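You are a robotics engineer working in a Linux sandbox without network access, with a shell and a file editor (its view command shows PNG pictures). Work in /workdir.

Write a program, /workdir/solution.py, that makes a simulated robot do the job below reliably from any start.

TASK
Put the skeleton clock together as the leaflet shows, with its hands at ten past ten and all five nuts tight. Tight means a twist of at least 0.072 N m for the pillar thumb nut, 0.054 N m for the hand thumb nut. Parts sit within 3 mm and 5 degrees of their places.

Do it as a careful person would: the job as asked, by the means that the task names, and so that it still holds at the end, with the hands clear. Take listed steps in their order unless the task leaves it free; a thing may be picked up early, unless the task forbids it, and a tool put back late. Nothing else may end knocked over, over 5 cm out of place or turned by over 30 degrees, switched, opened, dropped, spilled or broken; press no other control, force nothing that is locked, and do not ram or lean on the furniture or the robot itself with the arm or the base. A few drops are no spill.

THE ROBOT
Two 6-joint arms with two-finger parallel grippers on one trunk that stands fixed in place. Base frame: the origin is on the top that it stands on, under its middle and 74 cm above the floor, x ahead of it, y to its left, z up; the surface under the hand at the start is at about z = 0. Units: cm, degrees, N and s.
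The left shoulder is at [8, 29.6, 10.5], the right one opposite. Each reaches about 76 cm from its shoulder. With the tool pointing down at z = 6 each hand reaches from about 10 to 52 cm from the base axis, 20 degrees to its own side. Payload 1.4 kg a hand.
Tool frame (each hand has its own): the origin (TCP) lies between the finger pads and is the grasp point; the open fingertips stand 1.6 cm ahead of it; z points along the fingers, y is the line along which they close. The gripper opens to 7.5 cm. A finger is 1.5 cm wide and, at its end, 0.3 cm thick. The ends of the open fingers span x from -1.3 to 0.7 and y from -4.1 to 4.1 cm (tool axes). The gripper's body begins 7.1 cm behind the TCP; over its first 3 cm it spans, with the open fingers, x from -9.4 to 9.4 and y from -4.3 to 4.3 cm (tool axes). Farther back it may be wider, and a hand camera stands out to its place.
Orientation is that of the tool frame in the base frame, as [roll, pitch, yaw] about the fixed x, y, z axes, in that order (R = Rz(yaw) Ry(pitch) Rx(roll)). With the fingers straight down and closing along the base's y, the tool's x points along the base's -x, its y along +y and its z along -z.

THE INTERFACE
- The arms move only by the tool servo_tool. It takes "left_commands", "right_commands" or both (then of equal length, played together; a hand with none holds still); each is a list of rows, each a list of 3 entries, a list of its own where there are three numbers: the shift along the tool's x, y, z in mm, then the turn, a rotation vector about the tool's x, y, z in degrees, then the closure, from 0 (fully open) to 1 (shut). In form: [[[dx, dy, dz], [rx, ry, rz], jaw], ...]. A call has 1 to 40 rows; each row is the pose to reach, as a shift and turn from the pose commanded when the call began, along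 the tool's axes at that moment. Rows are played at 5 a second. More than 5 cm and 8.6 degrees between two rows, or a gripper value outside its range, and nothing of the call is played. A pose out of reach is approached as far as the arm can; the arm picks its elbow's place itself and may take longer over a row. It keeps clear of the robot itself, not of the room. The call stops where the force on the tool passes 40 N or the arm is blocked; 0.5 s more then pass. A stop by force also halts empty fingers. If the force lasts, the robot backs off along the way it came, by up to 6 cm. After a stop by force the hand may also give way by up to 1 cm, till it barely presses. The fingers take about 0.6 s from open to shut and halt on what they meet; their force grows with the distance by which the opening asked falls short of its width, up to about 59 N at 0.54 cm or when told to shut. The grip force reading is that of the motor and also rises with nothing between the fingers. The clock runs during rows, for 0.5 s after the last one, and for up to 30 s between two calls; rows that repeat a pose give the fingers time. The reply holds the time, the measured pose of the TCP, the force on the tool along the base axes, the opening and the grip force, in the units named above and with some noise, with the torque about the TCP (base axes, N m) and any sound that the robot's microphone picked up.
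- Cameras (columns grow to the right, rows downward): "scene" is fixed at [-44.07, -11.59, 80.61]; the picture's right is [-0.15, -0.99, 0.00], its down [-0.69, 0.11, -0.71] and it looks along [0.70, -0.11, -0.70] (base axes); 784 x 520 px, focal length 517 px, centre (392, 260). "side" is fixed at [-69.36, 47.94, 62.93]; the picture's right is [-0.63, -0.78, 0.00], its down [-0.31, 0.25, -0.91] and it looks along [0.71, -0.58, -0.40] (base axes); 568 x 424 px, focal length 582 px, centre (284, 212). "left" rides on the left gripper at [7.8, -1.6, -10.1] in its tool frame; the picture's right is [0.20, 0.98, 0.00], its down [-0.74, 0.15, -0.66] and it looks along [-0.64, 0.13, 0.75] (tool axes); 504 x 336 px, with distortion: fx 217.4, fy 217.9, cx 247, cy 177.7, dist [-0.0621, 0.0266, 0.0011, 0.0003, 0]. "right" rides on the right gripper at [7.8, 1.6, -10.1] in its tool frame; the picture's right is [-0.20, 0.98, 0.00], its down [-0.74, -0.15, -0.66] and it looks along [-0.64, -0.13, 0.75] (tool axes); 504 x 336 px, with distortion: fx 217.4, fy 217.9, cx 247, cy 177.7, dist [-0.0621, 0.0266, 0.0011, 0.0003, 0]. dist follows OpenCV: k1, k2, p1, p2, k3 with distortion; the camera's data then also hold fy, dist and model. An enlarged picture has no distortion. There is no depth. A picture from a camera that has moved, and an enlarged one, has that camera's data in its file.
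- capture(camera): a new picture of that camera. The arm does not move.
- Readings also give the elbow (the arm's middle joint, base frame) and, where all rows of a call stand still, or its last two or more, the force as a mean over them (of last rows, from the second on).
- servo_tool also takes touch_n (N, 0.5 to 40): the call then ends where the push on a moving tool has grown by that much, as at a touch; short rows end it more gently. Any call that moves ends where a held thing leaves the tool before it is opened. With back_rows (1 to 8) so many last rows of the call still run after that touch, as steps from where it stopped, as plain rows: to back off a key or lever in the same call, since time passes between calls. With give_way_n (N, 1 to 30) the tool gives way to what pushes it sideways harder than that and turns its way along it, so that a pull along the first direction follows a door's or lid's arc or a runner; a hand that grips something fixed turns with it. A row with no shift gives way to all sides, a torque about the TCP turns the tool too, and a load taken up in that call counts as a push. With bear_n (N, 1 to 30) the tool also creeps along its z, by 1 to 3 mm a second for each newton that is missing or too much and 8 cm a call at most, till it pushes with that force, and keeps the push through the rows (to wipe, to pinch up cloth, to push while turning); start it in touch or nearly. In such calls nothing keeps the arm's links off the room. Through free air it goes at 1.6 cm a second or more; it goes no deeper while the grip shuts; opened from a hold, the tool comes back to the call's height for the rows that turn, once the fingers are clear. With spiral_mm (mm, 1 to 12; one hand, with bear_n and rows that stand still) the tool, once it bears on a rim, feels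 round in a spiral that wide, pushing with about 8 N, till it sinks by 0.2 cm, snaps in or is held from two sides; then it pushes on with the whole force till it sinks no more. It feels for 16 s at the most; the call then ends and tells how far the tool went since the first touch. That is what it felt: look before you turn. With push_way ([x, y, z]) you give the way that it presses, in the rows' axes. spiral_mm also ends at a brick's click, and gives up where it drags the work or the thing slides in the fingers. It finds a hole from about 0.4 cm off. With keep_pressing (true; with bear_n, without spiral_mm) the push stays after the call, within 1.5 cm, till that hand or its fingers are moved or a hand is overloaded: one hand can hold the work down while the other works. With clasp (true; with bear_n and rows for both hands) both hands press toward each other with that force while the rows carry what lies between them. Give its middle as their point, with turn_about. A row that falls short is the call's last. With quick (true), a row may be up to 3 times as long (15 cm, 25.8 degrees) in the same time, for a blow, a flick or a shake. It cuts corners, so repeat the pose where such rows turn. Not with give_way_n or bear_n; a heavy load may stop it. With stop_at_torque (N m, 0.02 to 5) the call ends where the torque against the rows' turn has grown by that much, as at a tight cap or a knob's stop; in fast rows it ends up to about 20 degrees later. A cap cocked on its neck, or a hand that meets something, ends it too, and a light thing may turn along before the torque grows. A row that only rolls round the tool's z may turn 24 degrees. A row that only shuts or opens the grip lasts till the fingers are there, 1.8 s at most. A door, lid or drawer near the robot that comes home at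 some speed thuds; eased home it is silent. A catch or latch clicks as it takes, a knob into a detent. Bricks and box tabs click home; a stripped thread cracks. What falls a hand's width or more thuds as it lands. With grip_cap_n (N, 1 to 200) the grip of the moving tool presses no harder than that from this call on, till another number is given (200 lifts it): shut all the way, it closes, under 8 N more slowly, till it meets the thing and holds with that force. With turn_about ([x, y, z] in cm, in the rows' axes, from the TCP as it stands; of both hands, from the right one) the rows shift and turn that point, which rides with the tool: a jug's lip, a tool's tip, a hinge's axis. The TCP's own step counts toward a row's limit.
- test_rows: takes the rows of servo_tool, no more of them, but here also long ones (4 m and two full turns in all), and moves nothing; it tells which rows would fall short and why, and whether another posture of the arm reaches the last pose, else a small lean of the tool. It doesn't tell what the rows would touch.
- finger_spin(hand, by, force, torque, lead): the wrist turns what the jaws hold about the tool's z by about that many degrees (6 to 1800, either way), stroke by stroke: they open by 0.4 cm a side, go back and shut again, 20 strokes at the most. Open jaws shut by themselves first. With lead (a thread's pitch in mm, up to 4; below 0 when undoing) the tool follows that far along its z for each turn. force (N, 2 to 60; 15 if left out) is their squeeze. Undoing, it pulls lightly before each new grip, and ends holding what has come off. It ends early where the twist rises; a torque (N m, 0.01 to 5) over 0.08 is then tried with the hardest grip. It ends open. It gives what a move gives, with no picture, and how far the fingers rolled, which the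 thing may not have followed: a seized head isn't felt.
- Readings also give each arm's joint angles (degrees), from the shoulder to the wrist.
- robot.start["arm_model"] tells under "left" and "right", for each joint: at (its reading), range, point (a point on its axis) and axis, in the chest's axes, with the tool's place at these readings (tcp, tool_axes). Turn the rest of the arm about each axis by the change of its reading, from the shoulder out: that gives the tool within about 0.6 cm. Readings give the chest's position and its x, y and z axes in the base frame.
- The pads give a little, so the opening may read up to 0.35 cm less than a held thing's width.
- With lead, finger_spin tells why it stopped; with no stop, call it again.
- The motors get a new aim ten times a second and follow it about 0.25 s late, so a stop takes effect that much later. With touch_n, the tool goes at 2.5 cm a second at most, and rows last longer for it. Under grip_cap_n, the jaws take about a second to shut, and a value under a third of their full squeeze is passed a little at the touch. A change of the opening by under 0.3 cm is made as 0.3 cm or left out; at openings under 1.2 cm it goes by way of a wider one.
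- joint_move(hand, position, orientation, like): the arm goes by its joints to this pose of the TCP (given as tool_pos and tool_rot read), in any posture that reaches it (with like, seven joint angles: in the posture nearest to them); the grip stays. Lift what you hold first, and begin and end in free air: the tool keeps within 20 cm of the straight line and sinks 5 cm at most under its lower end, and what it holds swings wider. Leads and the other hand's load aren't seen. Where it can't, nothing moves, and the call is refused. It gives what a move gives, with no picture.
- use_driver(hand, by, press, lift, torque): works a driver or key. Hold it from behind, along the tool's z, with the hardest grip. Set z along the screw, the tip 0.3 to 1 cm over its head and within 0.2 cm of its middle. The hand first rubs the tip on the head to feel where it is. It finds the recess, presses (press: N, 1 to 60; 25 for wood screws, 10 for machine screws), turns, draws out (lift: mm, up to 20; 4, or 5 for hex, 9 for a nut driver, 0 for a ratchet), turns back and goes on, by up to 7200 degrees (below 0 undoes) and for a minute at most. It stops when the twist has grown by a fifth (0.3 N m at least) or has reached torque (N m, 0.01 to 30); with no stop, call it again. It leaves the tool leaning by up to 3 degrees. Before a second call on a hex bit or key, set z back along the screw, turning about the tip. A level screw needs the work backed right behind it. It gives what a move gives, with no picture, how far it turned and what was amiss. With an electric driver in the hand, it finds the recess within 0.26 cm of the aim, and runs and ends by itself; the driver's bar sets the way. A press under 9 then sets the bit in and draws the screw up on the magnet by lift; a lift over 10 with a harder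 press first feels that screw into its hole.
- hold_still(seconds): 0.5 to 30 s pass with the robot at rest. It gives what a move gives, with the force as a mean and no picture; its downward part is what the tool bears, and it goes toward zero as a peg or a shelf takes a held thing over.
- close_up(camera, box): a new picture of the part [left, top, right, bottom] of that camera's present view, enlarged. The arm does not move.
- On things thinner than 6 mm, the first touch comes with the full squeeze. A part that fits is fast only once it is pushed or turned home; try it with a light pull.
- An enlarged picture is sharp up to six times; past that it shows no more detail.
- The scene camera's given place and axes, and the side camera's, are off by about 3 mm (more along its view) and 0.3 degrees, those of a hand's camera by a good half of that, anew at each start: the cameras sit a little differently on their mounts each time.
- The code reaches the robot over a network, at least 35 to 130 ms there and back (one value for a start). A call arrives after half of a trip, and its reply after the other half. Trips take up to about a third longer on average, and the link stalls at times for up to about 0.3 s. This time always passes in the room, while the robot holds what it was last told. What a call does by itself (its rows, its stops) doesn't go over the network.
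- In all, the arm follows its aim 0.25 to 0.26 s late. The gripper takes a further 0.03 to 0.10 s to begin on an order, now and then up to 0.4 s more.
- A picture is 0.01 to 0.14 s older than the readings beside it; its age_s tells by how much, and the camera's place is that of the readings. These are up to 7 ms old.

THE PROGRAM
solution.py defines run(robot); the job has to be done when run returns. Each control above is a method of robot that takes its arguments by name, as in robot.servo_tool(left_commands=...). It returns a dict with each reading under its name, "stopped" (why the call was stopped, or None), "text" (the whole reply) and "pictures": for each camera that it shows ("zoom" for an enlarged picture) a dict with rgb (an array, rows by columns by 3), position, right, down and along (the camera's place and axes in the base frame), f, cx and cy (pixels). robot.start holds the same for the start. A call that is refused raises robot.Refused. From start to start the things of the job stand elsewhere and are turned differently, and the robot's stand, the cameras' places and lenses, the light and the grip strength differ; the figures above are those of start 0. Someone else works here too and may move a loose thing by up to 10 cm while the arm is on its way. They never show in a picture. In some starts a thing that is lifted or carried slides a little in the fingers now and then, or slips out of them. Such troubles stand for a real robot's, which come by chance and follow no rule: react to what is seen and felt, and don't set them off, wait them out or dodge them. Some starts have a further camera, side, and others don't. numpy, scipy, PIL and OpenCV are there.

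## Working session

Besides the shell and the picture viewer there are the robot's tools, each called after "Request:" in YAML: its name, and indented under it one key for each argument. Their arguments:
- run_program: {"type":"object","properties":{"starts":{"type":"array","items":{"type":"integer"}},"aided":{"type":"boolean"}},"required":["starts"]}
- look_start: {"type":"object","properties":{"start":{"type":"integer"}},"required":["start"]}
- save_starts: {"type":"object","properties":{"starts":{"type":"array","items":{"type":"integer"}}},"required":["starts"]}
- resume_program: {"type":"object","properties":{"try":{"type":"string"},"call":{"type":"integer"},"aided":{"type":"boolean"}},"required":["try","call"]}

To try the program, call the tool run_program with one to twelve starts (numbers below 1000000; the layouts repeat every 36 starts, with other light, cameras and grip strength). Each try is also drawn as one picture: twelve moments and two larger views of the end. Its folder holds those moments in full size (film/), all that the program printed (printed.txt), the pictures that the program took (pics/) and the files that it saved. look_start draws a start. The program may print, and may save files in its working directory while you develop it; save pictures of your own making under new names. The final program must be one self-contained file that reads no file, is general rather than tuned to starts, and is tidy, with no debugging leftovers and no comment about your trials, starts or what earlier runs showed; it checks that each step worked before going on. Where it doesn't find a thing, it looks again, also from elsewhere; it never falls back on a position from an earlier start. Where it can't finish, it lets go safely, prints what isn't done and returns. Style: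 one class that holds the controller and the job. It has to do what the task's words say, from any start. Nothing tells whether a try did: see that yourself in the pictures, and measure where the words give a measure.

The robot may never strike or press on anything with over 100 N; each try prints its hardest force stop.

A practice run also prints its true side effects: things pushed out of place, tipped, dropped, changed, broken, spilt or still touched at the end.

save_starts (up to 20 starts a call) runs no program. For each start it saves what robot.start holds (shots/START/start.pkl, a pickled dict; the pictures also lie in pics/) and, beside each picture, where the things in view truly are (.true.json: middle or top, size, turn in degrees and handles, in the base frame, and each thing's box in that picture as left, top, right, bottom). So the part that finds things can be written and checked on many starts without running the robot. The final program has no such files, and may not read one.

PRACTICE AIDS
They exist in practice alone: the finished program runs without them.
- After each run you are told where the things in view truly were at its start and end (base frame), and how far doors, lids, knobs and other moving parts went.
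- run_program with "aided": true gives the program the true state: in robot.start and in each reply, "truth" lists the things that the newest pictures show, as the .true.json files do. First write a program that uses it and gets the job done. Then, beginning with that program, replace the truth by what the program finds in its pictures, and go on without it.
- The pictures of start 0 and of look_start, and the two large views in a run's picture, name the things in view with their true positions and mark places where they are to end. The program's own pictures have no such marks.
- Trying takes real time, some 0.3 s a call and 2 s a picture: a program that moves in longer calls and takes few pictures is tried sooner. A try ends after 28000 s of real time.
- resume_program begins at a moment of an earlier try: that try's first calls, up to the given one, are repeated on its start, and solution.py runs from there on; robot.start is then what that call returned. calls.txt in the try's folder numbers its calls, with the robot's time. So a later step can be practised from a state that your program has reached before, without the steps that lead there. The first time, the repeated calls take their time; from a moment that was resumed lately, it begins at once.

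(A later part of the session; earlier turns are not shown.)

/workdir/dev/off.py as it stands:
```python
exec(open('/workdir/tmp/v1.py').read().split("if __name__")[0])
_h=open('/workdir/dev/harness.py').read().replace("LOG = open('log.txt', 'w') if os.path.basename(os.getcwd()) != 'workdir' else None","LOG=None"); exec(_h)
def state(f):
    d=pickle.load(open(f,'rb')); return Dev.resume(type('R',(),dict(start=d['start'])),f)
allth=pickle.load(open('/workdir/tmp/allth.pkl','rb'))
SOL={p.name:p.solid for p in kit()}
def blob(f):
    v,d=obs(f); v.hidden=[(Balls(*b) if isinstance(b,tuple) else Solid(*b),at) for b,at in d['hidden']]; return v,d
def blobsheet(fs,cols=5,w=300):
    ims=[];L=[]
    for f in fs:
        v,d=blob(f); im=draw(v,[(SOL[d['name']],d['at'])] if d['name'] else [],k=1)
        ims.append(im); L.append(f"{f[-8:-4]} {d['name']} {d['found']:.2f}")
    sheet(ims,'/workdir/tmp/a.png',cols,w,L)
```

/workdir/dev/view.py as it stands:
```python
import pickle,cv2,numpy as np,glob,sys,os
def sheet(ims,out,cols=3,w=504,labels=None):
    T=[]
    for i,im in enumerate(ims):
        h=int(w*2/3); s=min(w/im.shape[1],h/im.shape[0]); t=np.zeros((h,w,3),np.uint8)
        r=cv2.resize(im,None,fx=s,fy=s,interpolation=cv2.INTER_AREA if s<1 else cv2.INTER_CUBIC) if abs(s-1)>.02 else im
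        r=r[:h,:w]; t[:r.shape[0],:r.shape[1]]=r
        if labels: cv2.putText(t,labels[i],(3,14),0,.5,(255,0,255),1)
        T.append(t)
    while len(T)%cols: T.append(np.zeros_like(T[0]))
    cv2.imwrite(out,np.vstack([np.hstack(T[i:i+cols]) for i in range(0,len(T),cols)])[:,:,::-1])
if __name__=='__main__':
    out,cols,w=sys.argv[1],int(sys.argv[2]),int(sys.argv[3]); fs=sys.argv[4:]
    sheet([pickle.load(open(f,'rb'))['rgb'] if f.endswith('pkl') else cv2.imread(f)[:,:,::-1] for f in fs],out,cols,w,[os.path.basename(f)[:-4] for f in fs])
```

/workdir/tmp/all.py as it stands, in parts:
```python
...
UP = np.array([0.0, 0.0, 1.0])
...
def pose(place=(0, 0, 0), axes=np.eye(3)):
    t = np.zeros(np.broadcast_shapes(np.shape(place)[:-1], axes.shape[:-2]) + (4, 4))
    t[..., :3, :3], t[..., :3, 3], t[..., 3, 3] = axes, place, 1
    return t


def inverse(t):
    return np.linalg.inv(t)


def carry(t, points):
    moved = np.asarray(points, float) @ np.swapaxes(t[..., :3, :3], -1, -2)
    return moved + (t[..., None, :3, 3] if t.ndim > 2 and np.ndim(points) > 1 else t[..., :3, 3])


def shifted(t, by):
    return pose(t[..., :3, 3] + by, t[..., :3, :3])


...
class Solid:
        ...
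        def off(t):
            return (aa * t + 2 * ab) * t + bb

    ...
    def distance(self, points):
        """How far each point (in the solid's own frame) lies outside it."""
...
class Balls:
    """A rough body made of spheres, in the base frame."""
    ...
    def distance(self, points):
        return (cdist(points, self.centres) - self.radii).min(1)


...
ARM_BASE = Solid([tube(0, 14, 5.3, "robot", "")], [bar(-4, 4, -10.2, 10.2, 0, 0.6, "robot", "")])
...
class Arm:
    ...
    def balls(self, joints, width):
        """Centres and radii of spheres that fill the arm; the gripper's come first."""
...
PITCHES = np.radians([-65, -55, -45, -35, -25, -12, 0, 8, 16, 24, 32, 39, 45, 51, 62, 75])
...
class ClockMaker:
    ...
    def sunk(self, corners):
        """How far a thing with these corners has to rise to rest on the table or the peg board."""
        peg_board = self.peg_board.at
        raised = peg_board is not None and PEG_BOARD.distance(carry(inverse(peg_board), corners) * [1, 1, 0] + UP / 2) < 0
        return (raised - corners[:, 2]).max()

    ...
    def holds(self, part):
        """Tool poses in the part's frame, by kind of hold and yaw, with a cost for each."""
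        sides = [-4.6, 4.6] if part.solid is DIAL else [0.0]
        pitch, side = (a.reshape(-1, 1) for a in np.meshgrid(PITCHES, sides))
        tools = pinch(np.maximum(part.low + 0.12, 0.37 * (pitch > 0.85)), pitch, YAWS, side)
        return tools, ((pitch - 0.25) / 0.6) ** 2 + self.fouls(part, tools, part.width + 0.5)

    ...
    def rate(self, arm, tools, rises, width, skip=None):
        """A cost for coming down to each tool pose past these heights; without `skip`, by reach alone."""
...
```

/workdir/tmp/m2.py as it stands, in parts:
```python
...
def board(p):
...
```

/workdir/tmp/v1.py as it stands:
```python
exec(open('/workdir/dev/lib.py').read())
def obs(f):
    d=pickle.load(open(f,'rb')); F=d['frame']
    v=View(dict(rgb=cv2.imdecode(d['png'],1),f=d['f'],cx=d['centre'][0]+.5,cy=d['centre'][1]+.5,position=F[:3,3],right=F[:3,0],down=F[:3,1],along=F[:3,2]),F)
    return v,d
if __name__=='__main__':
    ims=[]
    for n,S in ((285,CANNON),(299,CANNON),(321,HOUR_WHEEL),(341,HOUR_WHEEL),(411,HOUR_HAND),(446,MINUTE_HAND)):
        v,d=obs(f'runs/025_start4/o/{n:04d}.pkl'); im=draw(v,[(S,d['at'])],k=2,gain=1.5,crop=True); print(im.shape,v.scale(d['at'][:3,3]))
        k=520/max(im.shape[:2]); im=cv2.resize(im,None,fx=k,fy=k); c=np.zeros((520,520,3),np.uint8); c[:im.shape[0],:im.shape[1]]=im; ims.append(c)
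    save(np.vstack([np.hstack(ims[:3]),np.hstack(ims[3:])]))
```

```bash
cd /workdir; python3 dev/view.py tmp/a.png 3 440 runs/036_start3/o/0315.jpg runs/036_start3/o/0318.jpg runs/036_start3/o/0322.jpg runs/036_start16/o/0302.jpg runs/036_start16/o/0305.jpg runs/036_start16/o/0304.jpg; grep -h "plan escape" runs/036_*/log.txt | cut -c1-170; grep "TROUBLE\|!!\|plan min" runs/036_start26/log.txt | grep -v "torque against" | cut -c1-250 | head -5
```

```text
[281 t385 c48] plan escape wheel right True [ 37.74 -23.84   2.6 ] 16.0 [-29.71 -17.07  44.03 -40.34  -8.19 -29.1 ] [ 10.07   8.47  15.27 -37.89   6.22  23.02]
[281 t351 c59] plan escape wheel left True [41.99  2.39  2.6 ] 24.0 [ -1.59   8.5   20.74 -52.07   0.1    0.77] [-39.72  26.69  -7.47 -42.43   4.61  12.41]
[318 t408 c61] plan escape wheel left True [41.98  2.38  2.6 ] 24.0 [-49.96  42.05 -26.39 -39.31  -5.1   -9.25] [-39.71  26.65  -7.41 -42.5    4.47  12.02]
[772 t904 c146] plan escape wheel right True [40.12  0.46  2.6 ] 24.0 [ 14.62   6.45  24.07 -54.25   1.14  -1.2 ] [ 40.19  27.    -6.7  -41.12  10.45  23.15]
[1162 t1302 c213] plan escape wheel right True [40.06  0.48  2.6 ] 24.0 [ 16.11  -9.07  55.93 -96.74  -1.2   -9.89] [ 40.32  27.06  -6.8  -41.12  10.47  23.08]
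[1572 t1717 c298] plan escape wheel right True [40.06  0.46  2.6 ] 24.0 [ 17.18   7.11  23.65 -54.38  -1.12  -2.89] [ 40.27  27.05  -6.84 -41.06  10.44  23.14]
[269 t379 c62] plan escape wheel left True [39.7  -0.75  2.6 ] 16.0 [-59.24   4.19  26.1  -45.98  -0.17   0.03] [-41.2   37.22 -25.44 -24.34 -10.32 -38.21]
[293 t421 c61] plan escape wheel right True [25.97 -4.77  2.6 ] 24.0 [ 88.94  27.35  -3.77 -48.3    1.83   0.94] [ 51.96  -1.54  27.19 -48.53   6.7   12.  ]
[276 t393 c54] plan escape wheel left True [24.99  7.33  2.6 ] 24.0 [-28.24  23.41   4.82 -51.    -2.41  -3.43] [-45.67  -0.31  26.49 -45.37 -15.3  -34.14]
[315 t430 c65] plan escape wheel left True [33.51 -8.83  2.6 ] 24.0 [-19.19  17.03   9.15 -50.78   2.47   5.62] [-56.18  32.67 -16.65 -36.91  11.19  27.49]
[317 t434 c66] plan escape wheel left True [33.51 -8.83  2.6 ] 24.0 [-19.11  21.17   5.29 -50.41   2.81   5.34] [-56.18  32.67 -16.65 -36.91  11.19  27.49]
[303 t392 c62] plan escape wheel left True [ 22.85 -20.95   2.6 ] 32.0 [-17.26  -7.17  39.1  -63.24   1.44   2.67] [-69.33  38.84 -23.98 -45.84  -8.33 -12.64]
[291 t407 c56] plan escape wheel left True [17.97 23.22  2.6 ] 8.0 [  1.66  19.78   8.49 -35.29  -0.26   0.05] [-25.64 -30.34  46.68 -23.42   2.23  15.17]
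   !! 374 servo_tool stopped in row 5 (left hand): the torque grew by the amount asked; the commanded pose is now the measured one | time: 532.2 left joints allow a turn about the tool's z of: [190.0, -50.0] stopped in row 5 (left hand): the torque g
   !! 399 servo_tool stopped in row 5 (left hand): the torque grew by the amount asked; the commanded pose is now the measured one | time: 590.6 left joints allow a turn about the tool's z of: [190.0, -50.0] stopped in row 5 (left hand): the torque g
   !! 466 servo_tool stopped in row 4 (left hand): the torque grew by the amount asked; the commanded pose is now the measured one | time: 789.6 left joints allow a turn about the tool's z of: [30.0, -40.0] stopped in row 4 (left hand): the torque gr
   !! 479 servo_tool stopped in row 4 (left hand): the torque grew by the amount asked; the commanded pose is now the measured one | time: 809.1 left joints allow a turn about the tool's z of: [30.0, -40.0] stopped in row 4 (left hand): the torque gr
   !! 492 servo_tool stopped in row 7 (left hand): the torque grew by the amount asked; the commanded pose is now the measured one | time: 833.5 left joints allow a turn about the tool's z of: [180.0, -60.0] stopped in row 7 (left hand): the torque g
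```

View /workdir/tmp/a.png

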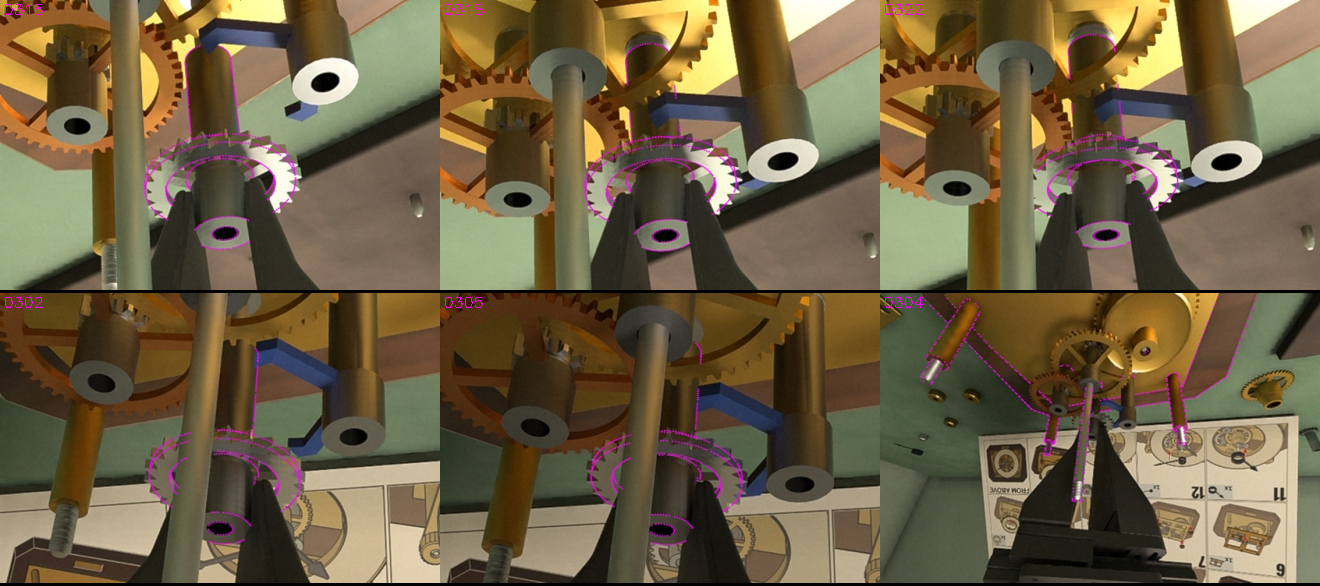

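```bash
cd /workdir; cat > tmp/l1.py <<'E'
exec(open('/workdir/dev/off.py').read())
def last(d): return state(max(glob.glob(d+'/state_*.pkl'),key=lambda f:int(f.split('_')[-1][:-4])))
c=last('runs/036_start26'); a=c.arms[1]; j=np.radians([81.14,32.58,4.03,-78.77,6.19,49.94]); ce,r=a.balls(j,3.2); o=c.arms[0]
for n,(b,at) in (('base',(ARM_BASE,pose(o.base*[1,1,0]))),('arm',(Balls(*o.balls(o.joints,2)),np.eye(4)))):
    d=b.distance(carry(inverse(at),ce))-r; print(n,d.min(),ce[d.argmin()],d.argmin(),len(d))
print(np.degrees(o.joints),c.parts[10].at[:3,2],o.stand[:3,3],a.stand[:3,3])
for st,k in ((5,4),(6,11)):
    c=last(f'runs/036_start{st}'); p=c.parts[k]; print(st,p.name,p.at[:3,3],p.at[:3,2],c.sunk(carry(p.at,p.solid.corners)),c.board.at[:3,3])
    tools,cost=c.holds(p); seat=c.board.at@p.seat; lying=shifted(p.at,UP*c.sunk(carry(p.at,p.solid.corners)))
    print(' pitch',np.degrees(PITCHES)); print(' own  ',cost.min(1))
    for a in c.arms:
        print(a.name,'reach',c.rate(a,lying@tools,[0,1.5,3],3).min(1)); print('    clear',c.rate(a,lying@tools,[0,1.5,3],p.width+2,[p]).min(1)); print('    seat',c.rate(a,seat@tools,[.2,2,4,p.gates[0]+1.6],p.width+.9,[p]).min(1))
E
python3 tmp/l1.py; grep -h "see escape" runs/036_start5/log.txt | tail -3; echo slides; for f in runs/036_*/log.txt; do grep -B1 "see held" $f | grep -A1 "see board" | grep "see held" | awk -v f=$f '{s=$0; sub(/.*\[/,"",s); gsub(/\]/,"",s); split(s,v," "); if (v[1]^2+v[2]^2+v[3]^2>0.04) print f,$0}'; done | cut -c1-130
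```

```text
base 1.9530927723464844 [12.39 24.02 13.2 ] 9 99
arm 2.5218917932377813 [12.39 24.02 13.2 ] 9 99
[ 59.87 -25.58   5.39 -14.86   0.91  -0.03] [-0.54  0.    0.84] [ 0.04 -0.08 -0.23] [ 0.05 -0.05 -0.14]
5 escape wheel [45.87 15.68  1.53] [-0.02  0.01  1.  ] -0.5196976832895259 [30.16 -8.01  0.  ]
 pitch [-65. -55. -45. -35. -25. -12.   0.   8.  16.  24.  32.  39.  45.  51.  62.  75.]
 own   [ inf  inf 2.98 2.06 1.31 0.59 0.17 0.03 0.   0.08 0.26 0.52 0.8  1.14 1.92 3.12]
left reach [2.17 1.71 1.43 1.23 1.06 0.85 0.31 0.1  0.07 0.05 0.04 0.05 0.06 0.07 0.1  0.16]
    clear [ inf 2.49 1.63 1.43 1.26 1.05 0.46 0.25 0.2  0.19 0.18 0.18 0.19 0.2  0.76  inf]
    seat [ inf  inf  inf  inf  inf  inf  inf  inf 1.41 1.19 1.41 1.63 1.57 1.34 1.61  inf]
right reach [4.4   inf  inf  inf  inf  inf  inf  inf  inf  inf  inf 0.61 0.05 0.04 0.04 0.05]
    clear [ inf  inf  inf  inf  inf  inf  inf  inf  inf  inf  inf 0.78 0.23 0.22 0.63  inf]
    seat [ inf 3.43 3.15 2.75 2.48 2.53 1.95 1.39 1.17 1.19 1.54 1.51 1.7  1.92 2.07  inf]
6 cannon pinion [47.4   7.44  1.76] [ 0.99  0.01 -0.13] 0.014412600296089706 [ 22.58 -17.49   0.  ]
 pitch [-65. -55. -45. -35. -25. -12.   0.   8.  16.  24.  32.  39.  45.  51.  62.  75.]
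 own   [5.32 4.07 2.98 2.06 1.31 0.59 0.17 0.03 0.   0.08 0.26 0.52 0.8  1.14 1.92 3.12]
left reach [inf inf inf inf inf inf inf inf inf inf inf inf inf inf inf inf]
    clear [inf inf inf inf inf inf inf inf inf inf inf inf inf inf inf inf]
    seat [ inf 5.21 3.01 2.77  inf  inf  inf  inf  inf  inf 0.81 0.79 0.77 0.77 0.77 0.78]
right reach [inf inf inf inf inf inf inf inf inf inf inf inf inf inf inf inf]
    clear [inf inf inf inf inf inf inf inf inf inf inf inf inf inf inf inf]
    seat [ inf 3.22 2.68 2.49 2.54 3.58  inf 1.14 0.89 0.82 0.82 0.95 1.01 1.11 1.42 2.11]
[321 t441 c67]   see escape wheel [0.37 0.42] [-0.06  0.02 -0.79  0.28  0.82 -0.02]
[323 t444 c67]   see escape wheel [0.38 0.45] [ 0.01  0.03 -0.29  0.1   0.13  0.02]
[325 t448 c67]   see escape wheel [0.38 0.43] [ 0.03 -0.04 -0.08 -0.09 -0.1  -0.02]
slides
runs/036_start16/log.txt [353 t454 c64]   see held [0.44 1.  ] [-0.21  0.21 -0.08  2.74  2.33  0.64]
runs/036_start16/log.txt [358 t461 c64]   see held [0.47 2.  ] [-0.64  0.48 -0.1   3.94  4.22  0.42]
runs/036_start26/log.txt [281 t398 c63]   see held [0.46 2.  ] [ 0.1   0.24 -0.65  3.29 -1.35  0.59]
runs/036_start3/log.txt [322 t469 c63]   see held [0.6 1. ] [-0.21 -0.24 -0.01 -3.19  2.86  0.54]
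runs/036_start3/log.txt [327 t476 c63]   see held [0.63 2.  ] [-0.36 -0.53 -0.16 -3.47  3.42  0.61]
runs/036_start7/log.txt [340 t484 c61]   see held [0.35 2.  ] [ 0.25  0.02 -0.01 -0.29  4.17  0.66]
runs/036_start7/log.txt [346 t490 c61]   see held [0.23 2.  ] [-0.43 -0.04 -0.71 -0.14  1.47  0.15]
```

```bash
cd /workdir; grep "RESULT\|TROUBLE\|span\|plan " runs/036_start33/log.txt | cut -c1-105 | grep -v "plan.*True"; grep "\] stroke" runs/036_start33/log.txt | sed -n 1,15p | cut -c1-125;  tail -5 runs/036_start33/log.txt | cut -c1-100
```

```text
[179 t242 c47] RESULT barrel [-0.03  0.   -0.01  0.49 -0.    0.  ]
[214 t296 c49] RESULT large wheel [-0.06  0.04  0.03  0.17 -0.09  0.  ]
[243 t344 c51] RESULT copper wheel [-0.01 -0.01 -0.03  0.04 -0.55  0.  ]
[276 t393 c54] RESULT anchor [-0.01  0.01 -0.04  0.43  0.14 -0.17]
[311 t447 c56] RESULT escape wheel [-0.03 -0.03 -0.01  0.43 -0.01 -0.  ]
[348 t499 c59] RESULT front plate [ 0.   -0.08 -0.05  0.83 -0.01  0.39]
[382 t548 c62] RESULT pillar nut 1 [-0.03 -0.03  0.39  0.21 -0.27  0.  ]
[382 t548 c62] span right [  0. 535. 300.]
[495 t858 c69] RESULT pillar nut 2 [-0.03 -0.07  0.48  0.23 -0.76 -0.  ]
[495 t858 c69] span right [  0. 520. 285.]
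[632 t1199 c79] RESULT pillar nut 3 [ 0.   -0.07  0.51  0.72  0.11  0.  ]
[632 t1199 c79] span right [  6. 525. 295.]
[743 t1515 c86] RESULT pillar nut 4 [-0.09 -0.07  0.55  0.99 -0.44  0.  ]
[743 t1515 c86] span right [  0. 540. 305.]
[845 t1807 c92] TROUBLE the minute wheel is not where it was
[895 t1871 c99] TROUBLE out of reach
[944 t1943 c102] RESULT minute wheel [-0.09 -0.09  0.04  0.19  0.16  0.  ]
[982 t1995 c105] RESULT cannon pinion [-0.07  0.01  0.12 -0.19 -0.29 -0.  ]
[1025 t2046 c108] RESULT hour wheel [-0.14 -0.03 -0.05  0.1  -0.34 -0.  ]
[1063 t2102 c111] RESULT dial [-0.03 -0.05 -0.08  0.94  0.5  -0.35]
[1113 t2174 c115] RESULT hour hand [-0.05 -0.08 -0.12  1.06 -0.34  0.03]
[1141 t2214 c117] RESULT minute hand [-0.   -0.   -0.14 -1.38  1.9  -0.  ]
[1173 t2266 c120] RESULT hand nut None
[1173 t2266 c120] TROUBLE the hand nut did not stay in its place
[1560 t2679 c184] TROUBLE the hand nut is not where it was
[1675 t2824 c202] TROUBLE the hand nut is not where it was
[391 t574 c63] stroke 0.44 0 234.51 0.82 [0.02, -0.09, 0.03] [0.0, 0.7, 0.4] 1.4 [ 0.03 -0.07 -0.09]
[398 t599 c63] stroke 0.39 0 234.46 0.96 [-0.08, 0.01, 0.05] [0.2, 3.2, 0.2] 1.4 [ 0.12 -0.02 -0.19]
[405 t623 c63] stroke 0.33 0 234.4 0.78 [0.07, -0.06, 0.02] [0.9, 2.9, 0.4] 1.4 [ 0.13 -0.05 -0.16]
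[412 t647 c64] stroke 0.3 0 234.25 1.2 [-0.03, -0.05, 0.04] [0.6, 2.4, 1.0] 1.4 [ 0.1  -0.04 -0.22]
[419 t673 c64] stroke 0.26 0 234.32 0.96 [-0.03, -0.03, 0.1] [1.2, 1.9, -0.5] 1.4 [ 0.12 -0.06 -0.19]
[426 t699 c64] stroke 0.18 0 234.73 0.34 [-0.05, 0.0, 0.05] [1.5, 2.5, -0.2] 1.4 [ 0.2  -0.06 -0.1 ]
[433 t723 c65] stroke 0.13 0 234.55 0.72 [-0.05, 0.0, 0.03] [0.7, 2.9, -1.0] 1.4 [ 0.09 -0.07 -0.18]
[440 t747 c65] stroke 0.12 0 234.54 0.88 [0.01, -0.02, 0.03] [0.0, 1.9, -0.5] 1.4 [ 0.09 -0.05 -0.2 ]
[447 t771 c66] stroke 0.03 0 234.3 1.17 [0.03, -0.07, 0.02] [-0.5, 1.9, 1.0] 1.38 [ 0.05 -0.03 -0.24]
[454 t792 c66] stroke -0.01 1 157.86 -0.11 [-0.03, 0.0, 0.01] [0.1, 0.6, -0.1] 1.38 [ 0.16  0.02 -0.12]
[461 t808 c66] stroke -0.03 2 30.93 -0.0 [0.09, -0.09, 0.03] [-0.6, -1.0, -0.2] 1.4 [ 0.15  0.04 -0.23]
[504 t885 c70] stroke 0.49 0 234.43 0.91 [-0.01, -0.02, 0.05] [0.6, 1.7, 0.2] 1.4 [-0.03 -0.1   0.18]
[511 t909 c70] stroke 0.42 0 234.38 0.9 [0.08, -0.05, 0.04] [0.9, 1.4, -0.2] 1.4 [ 0.13 -0.13  0.15]
[518 t933 c70] stroke 0.38 0 234.25 1.14 [0.1, -0.08, 0.04] [0.6, 1.7, 0.7] 1.4 [ 0.08 -0.09  0.16]
[525 t958 c71] stroke 0.32 0 234.39 0.94 [0.07, -0.03, 0.04] [0.3, 3.1, 0.6] 1.4 [ 0.13 -0.07  0.06]
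    reply = self.call("servo_tool", **{arm.name + "_commands": commands}, **options)
  File "solution.py", line 1798, in call
    if self.reply['time'] > self.limit or os.path.exists('/workdir/STOP'): raise TimeoutError
                                                                           ^^^^^^^^^^^^^^^^^^
TimeoutError
```

```bash
cd /workdir; wc src/*.py dev/*.py
```

```text
   114    433   3177 src/10_geom.py
   415   2841  21544 src/20_vision.py
   136   1101   8232 src/30_shapes.py
   124    907   6704 src/40_arm.py
   224   1454  12497 src/50_control.py
   186   1321  10732 src/60_look.py
   220   1653  14352 src/65_search.py
    98    759   6048 src/70_plan.py
   265   1457  13157 src/80_job.py
    96    597   5859 dev/base.py
    16     80   1233 dev/cmp.py
    22    103   1349 dev/e1.py
    42    163   2531 dev/e2.py
    36    363   2743 dev/e3.py
    22     57   1270 dev/e4.py
    11     40    570 dev/e5.py
    15     38   1036 dev/e6.py
    15     48   1080 dev/e7.py
    17     47   1317 dev/e8.py
    21     91   1575 dev/fake.py
    67    631   5861 dev/harness.py
    62    217   4051 dev/lib.py
    14     56    816 dev/off.py
    25     76   1459 dev/p1.py
     8     15    254 dev/p2.py
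     5     10    147 dev/p3.py
    13     62    769 dev/p4.py
    22     62   1281 dev/p5.py
     8     37    352 dev/p6.py
    15     91    968 dev/st.py
    14     54    886 dev/view.py
  2348  14864 133850 total
```

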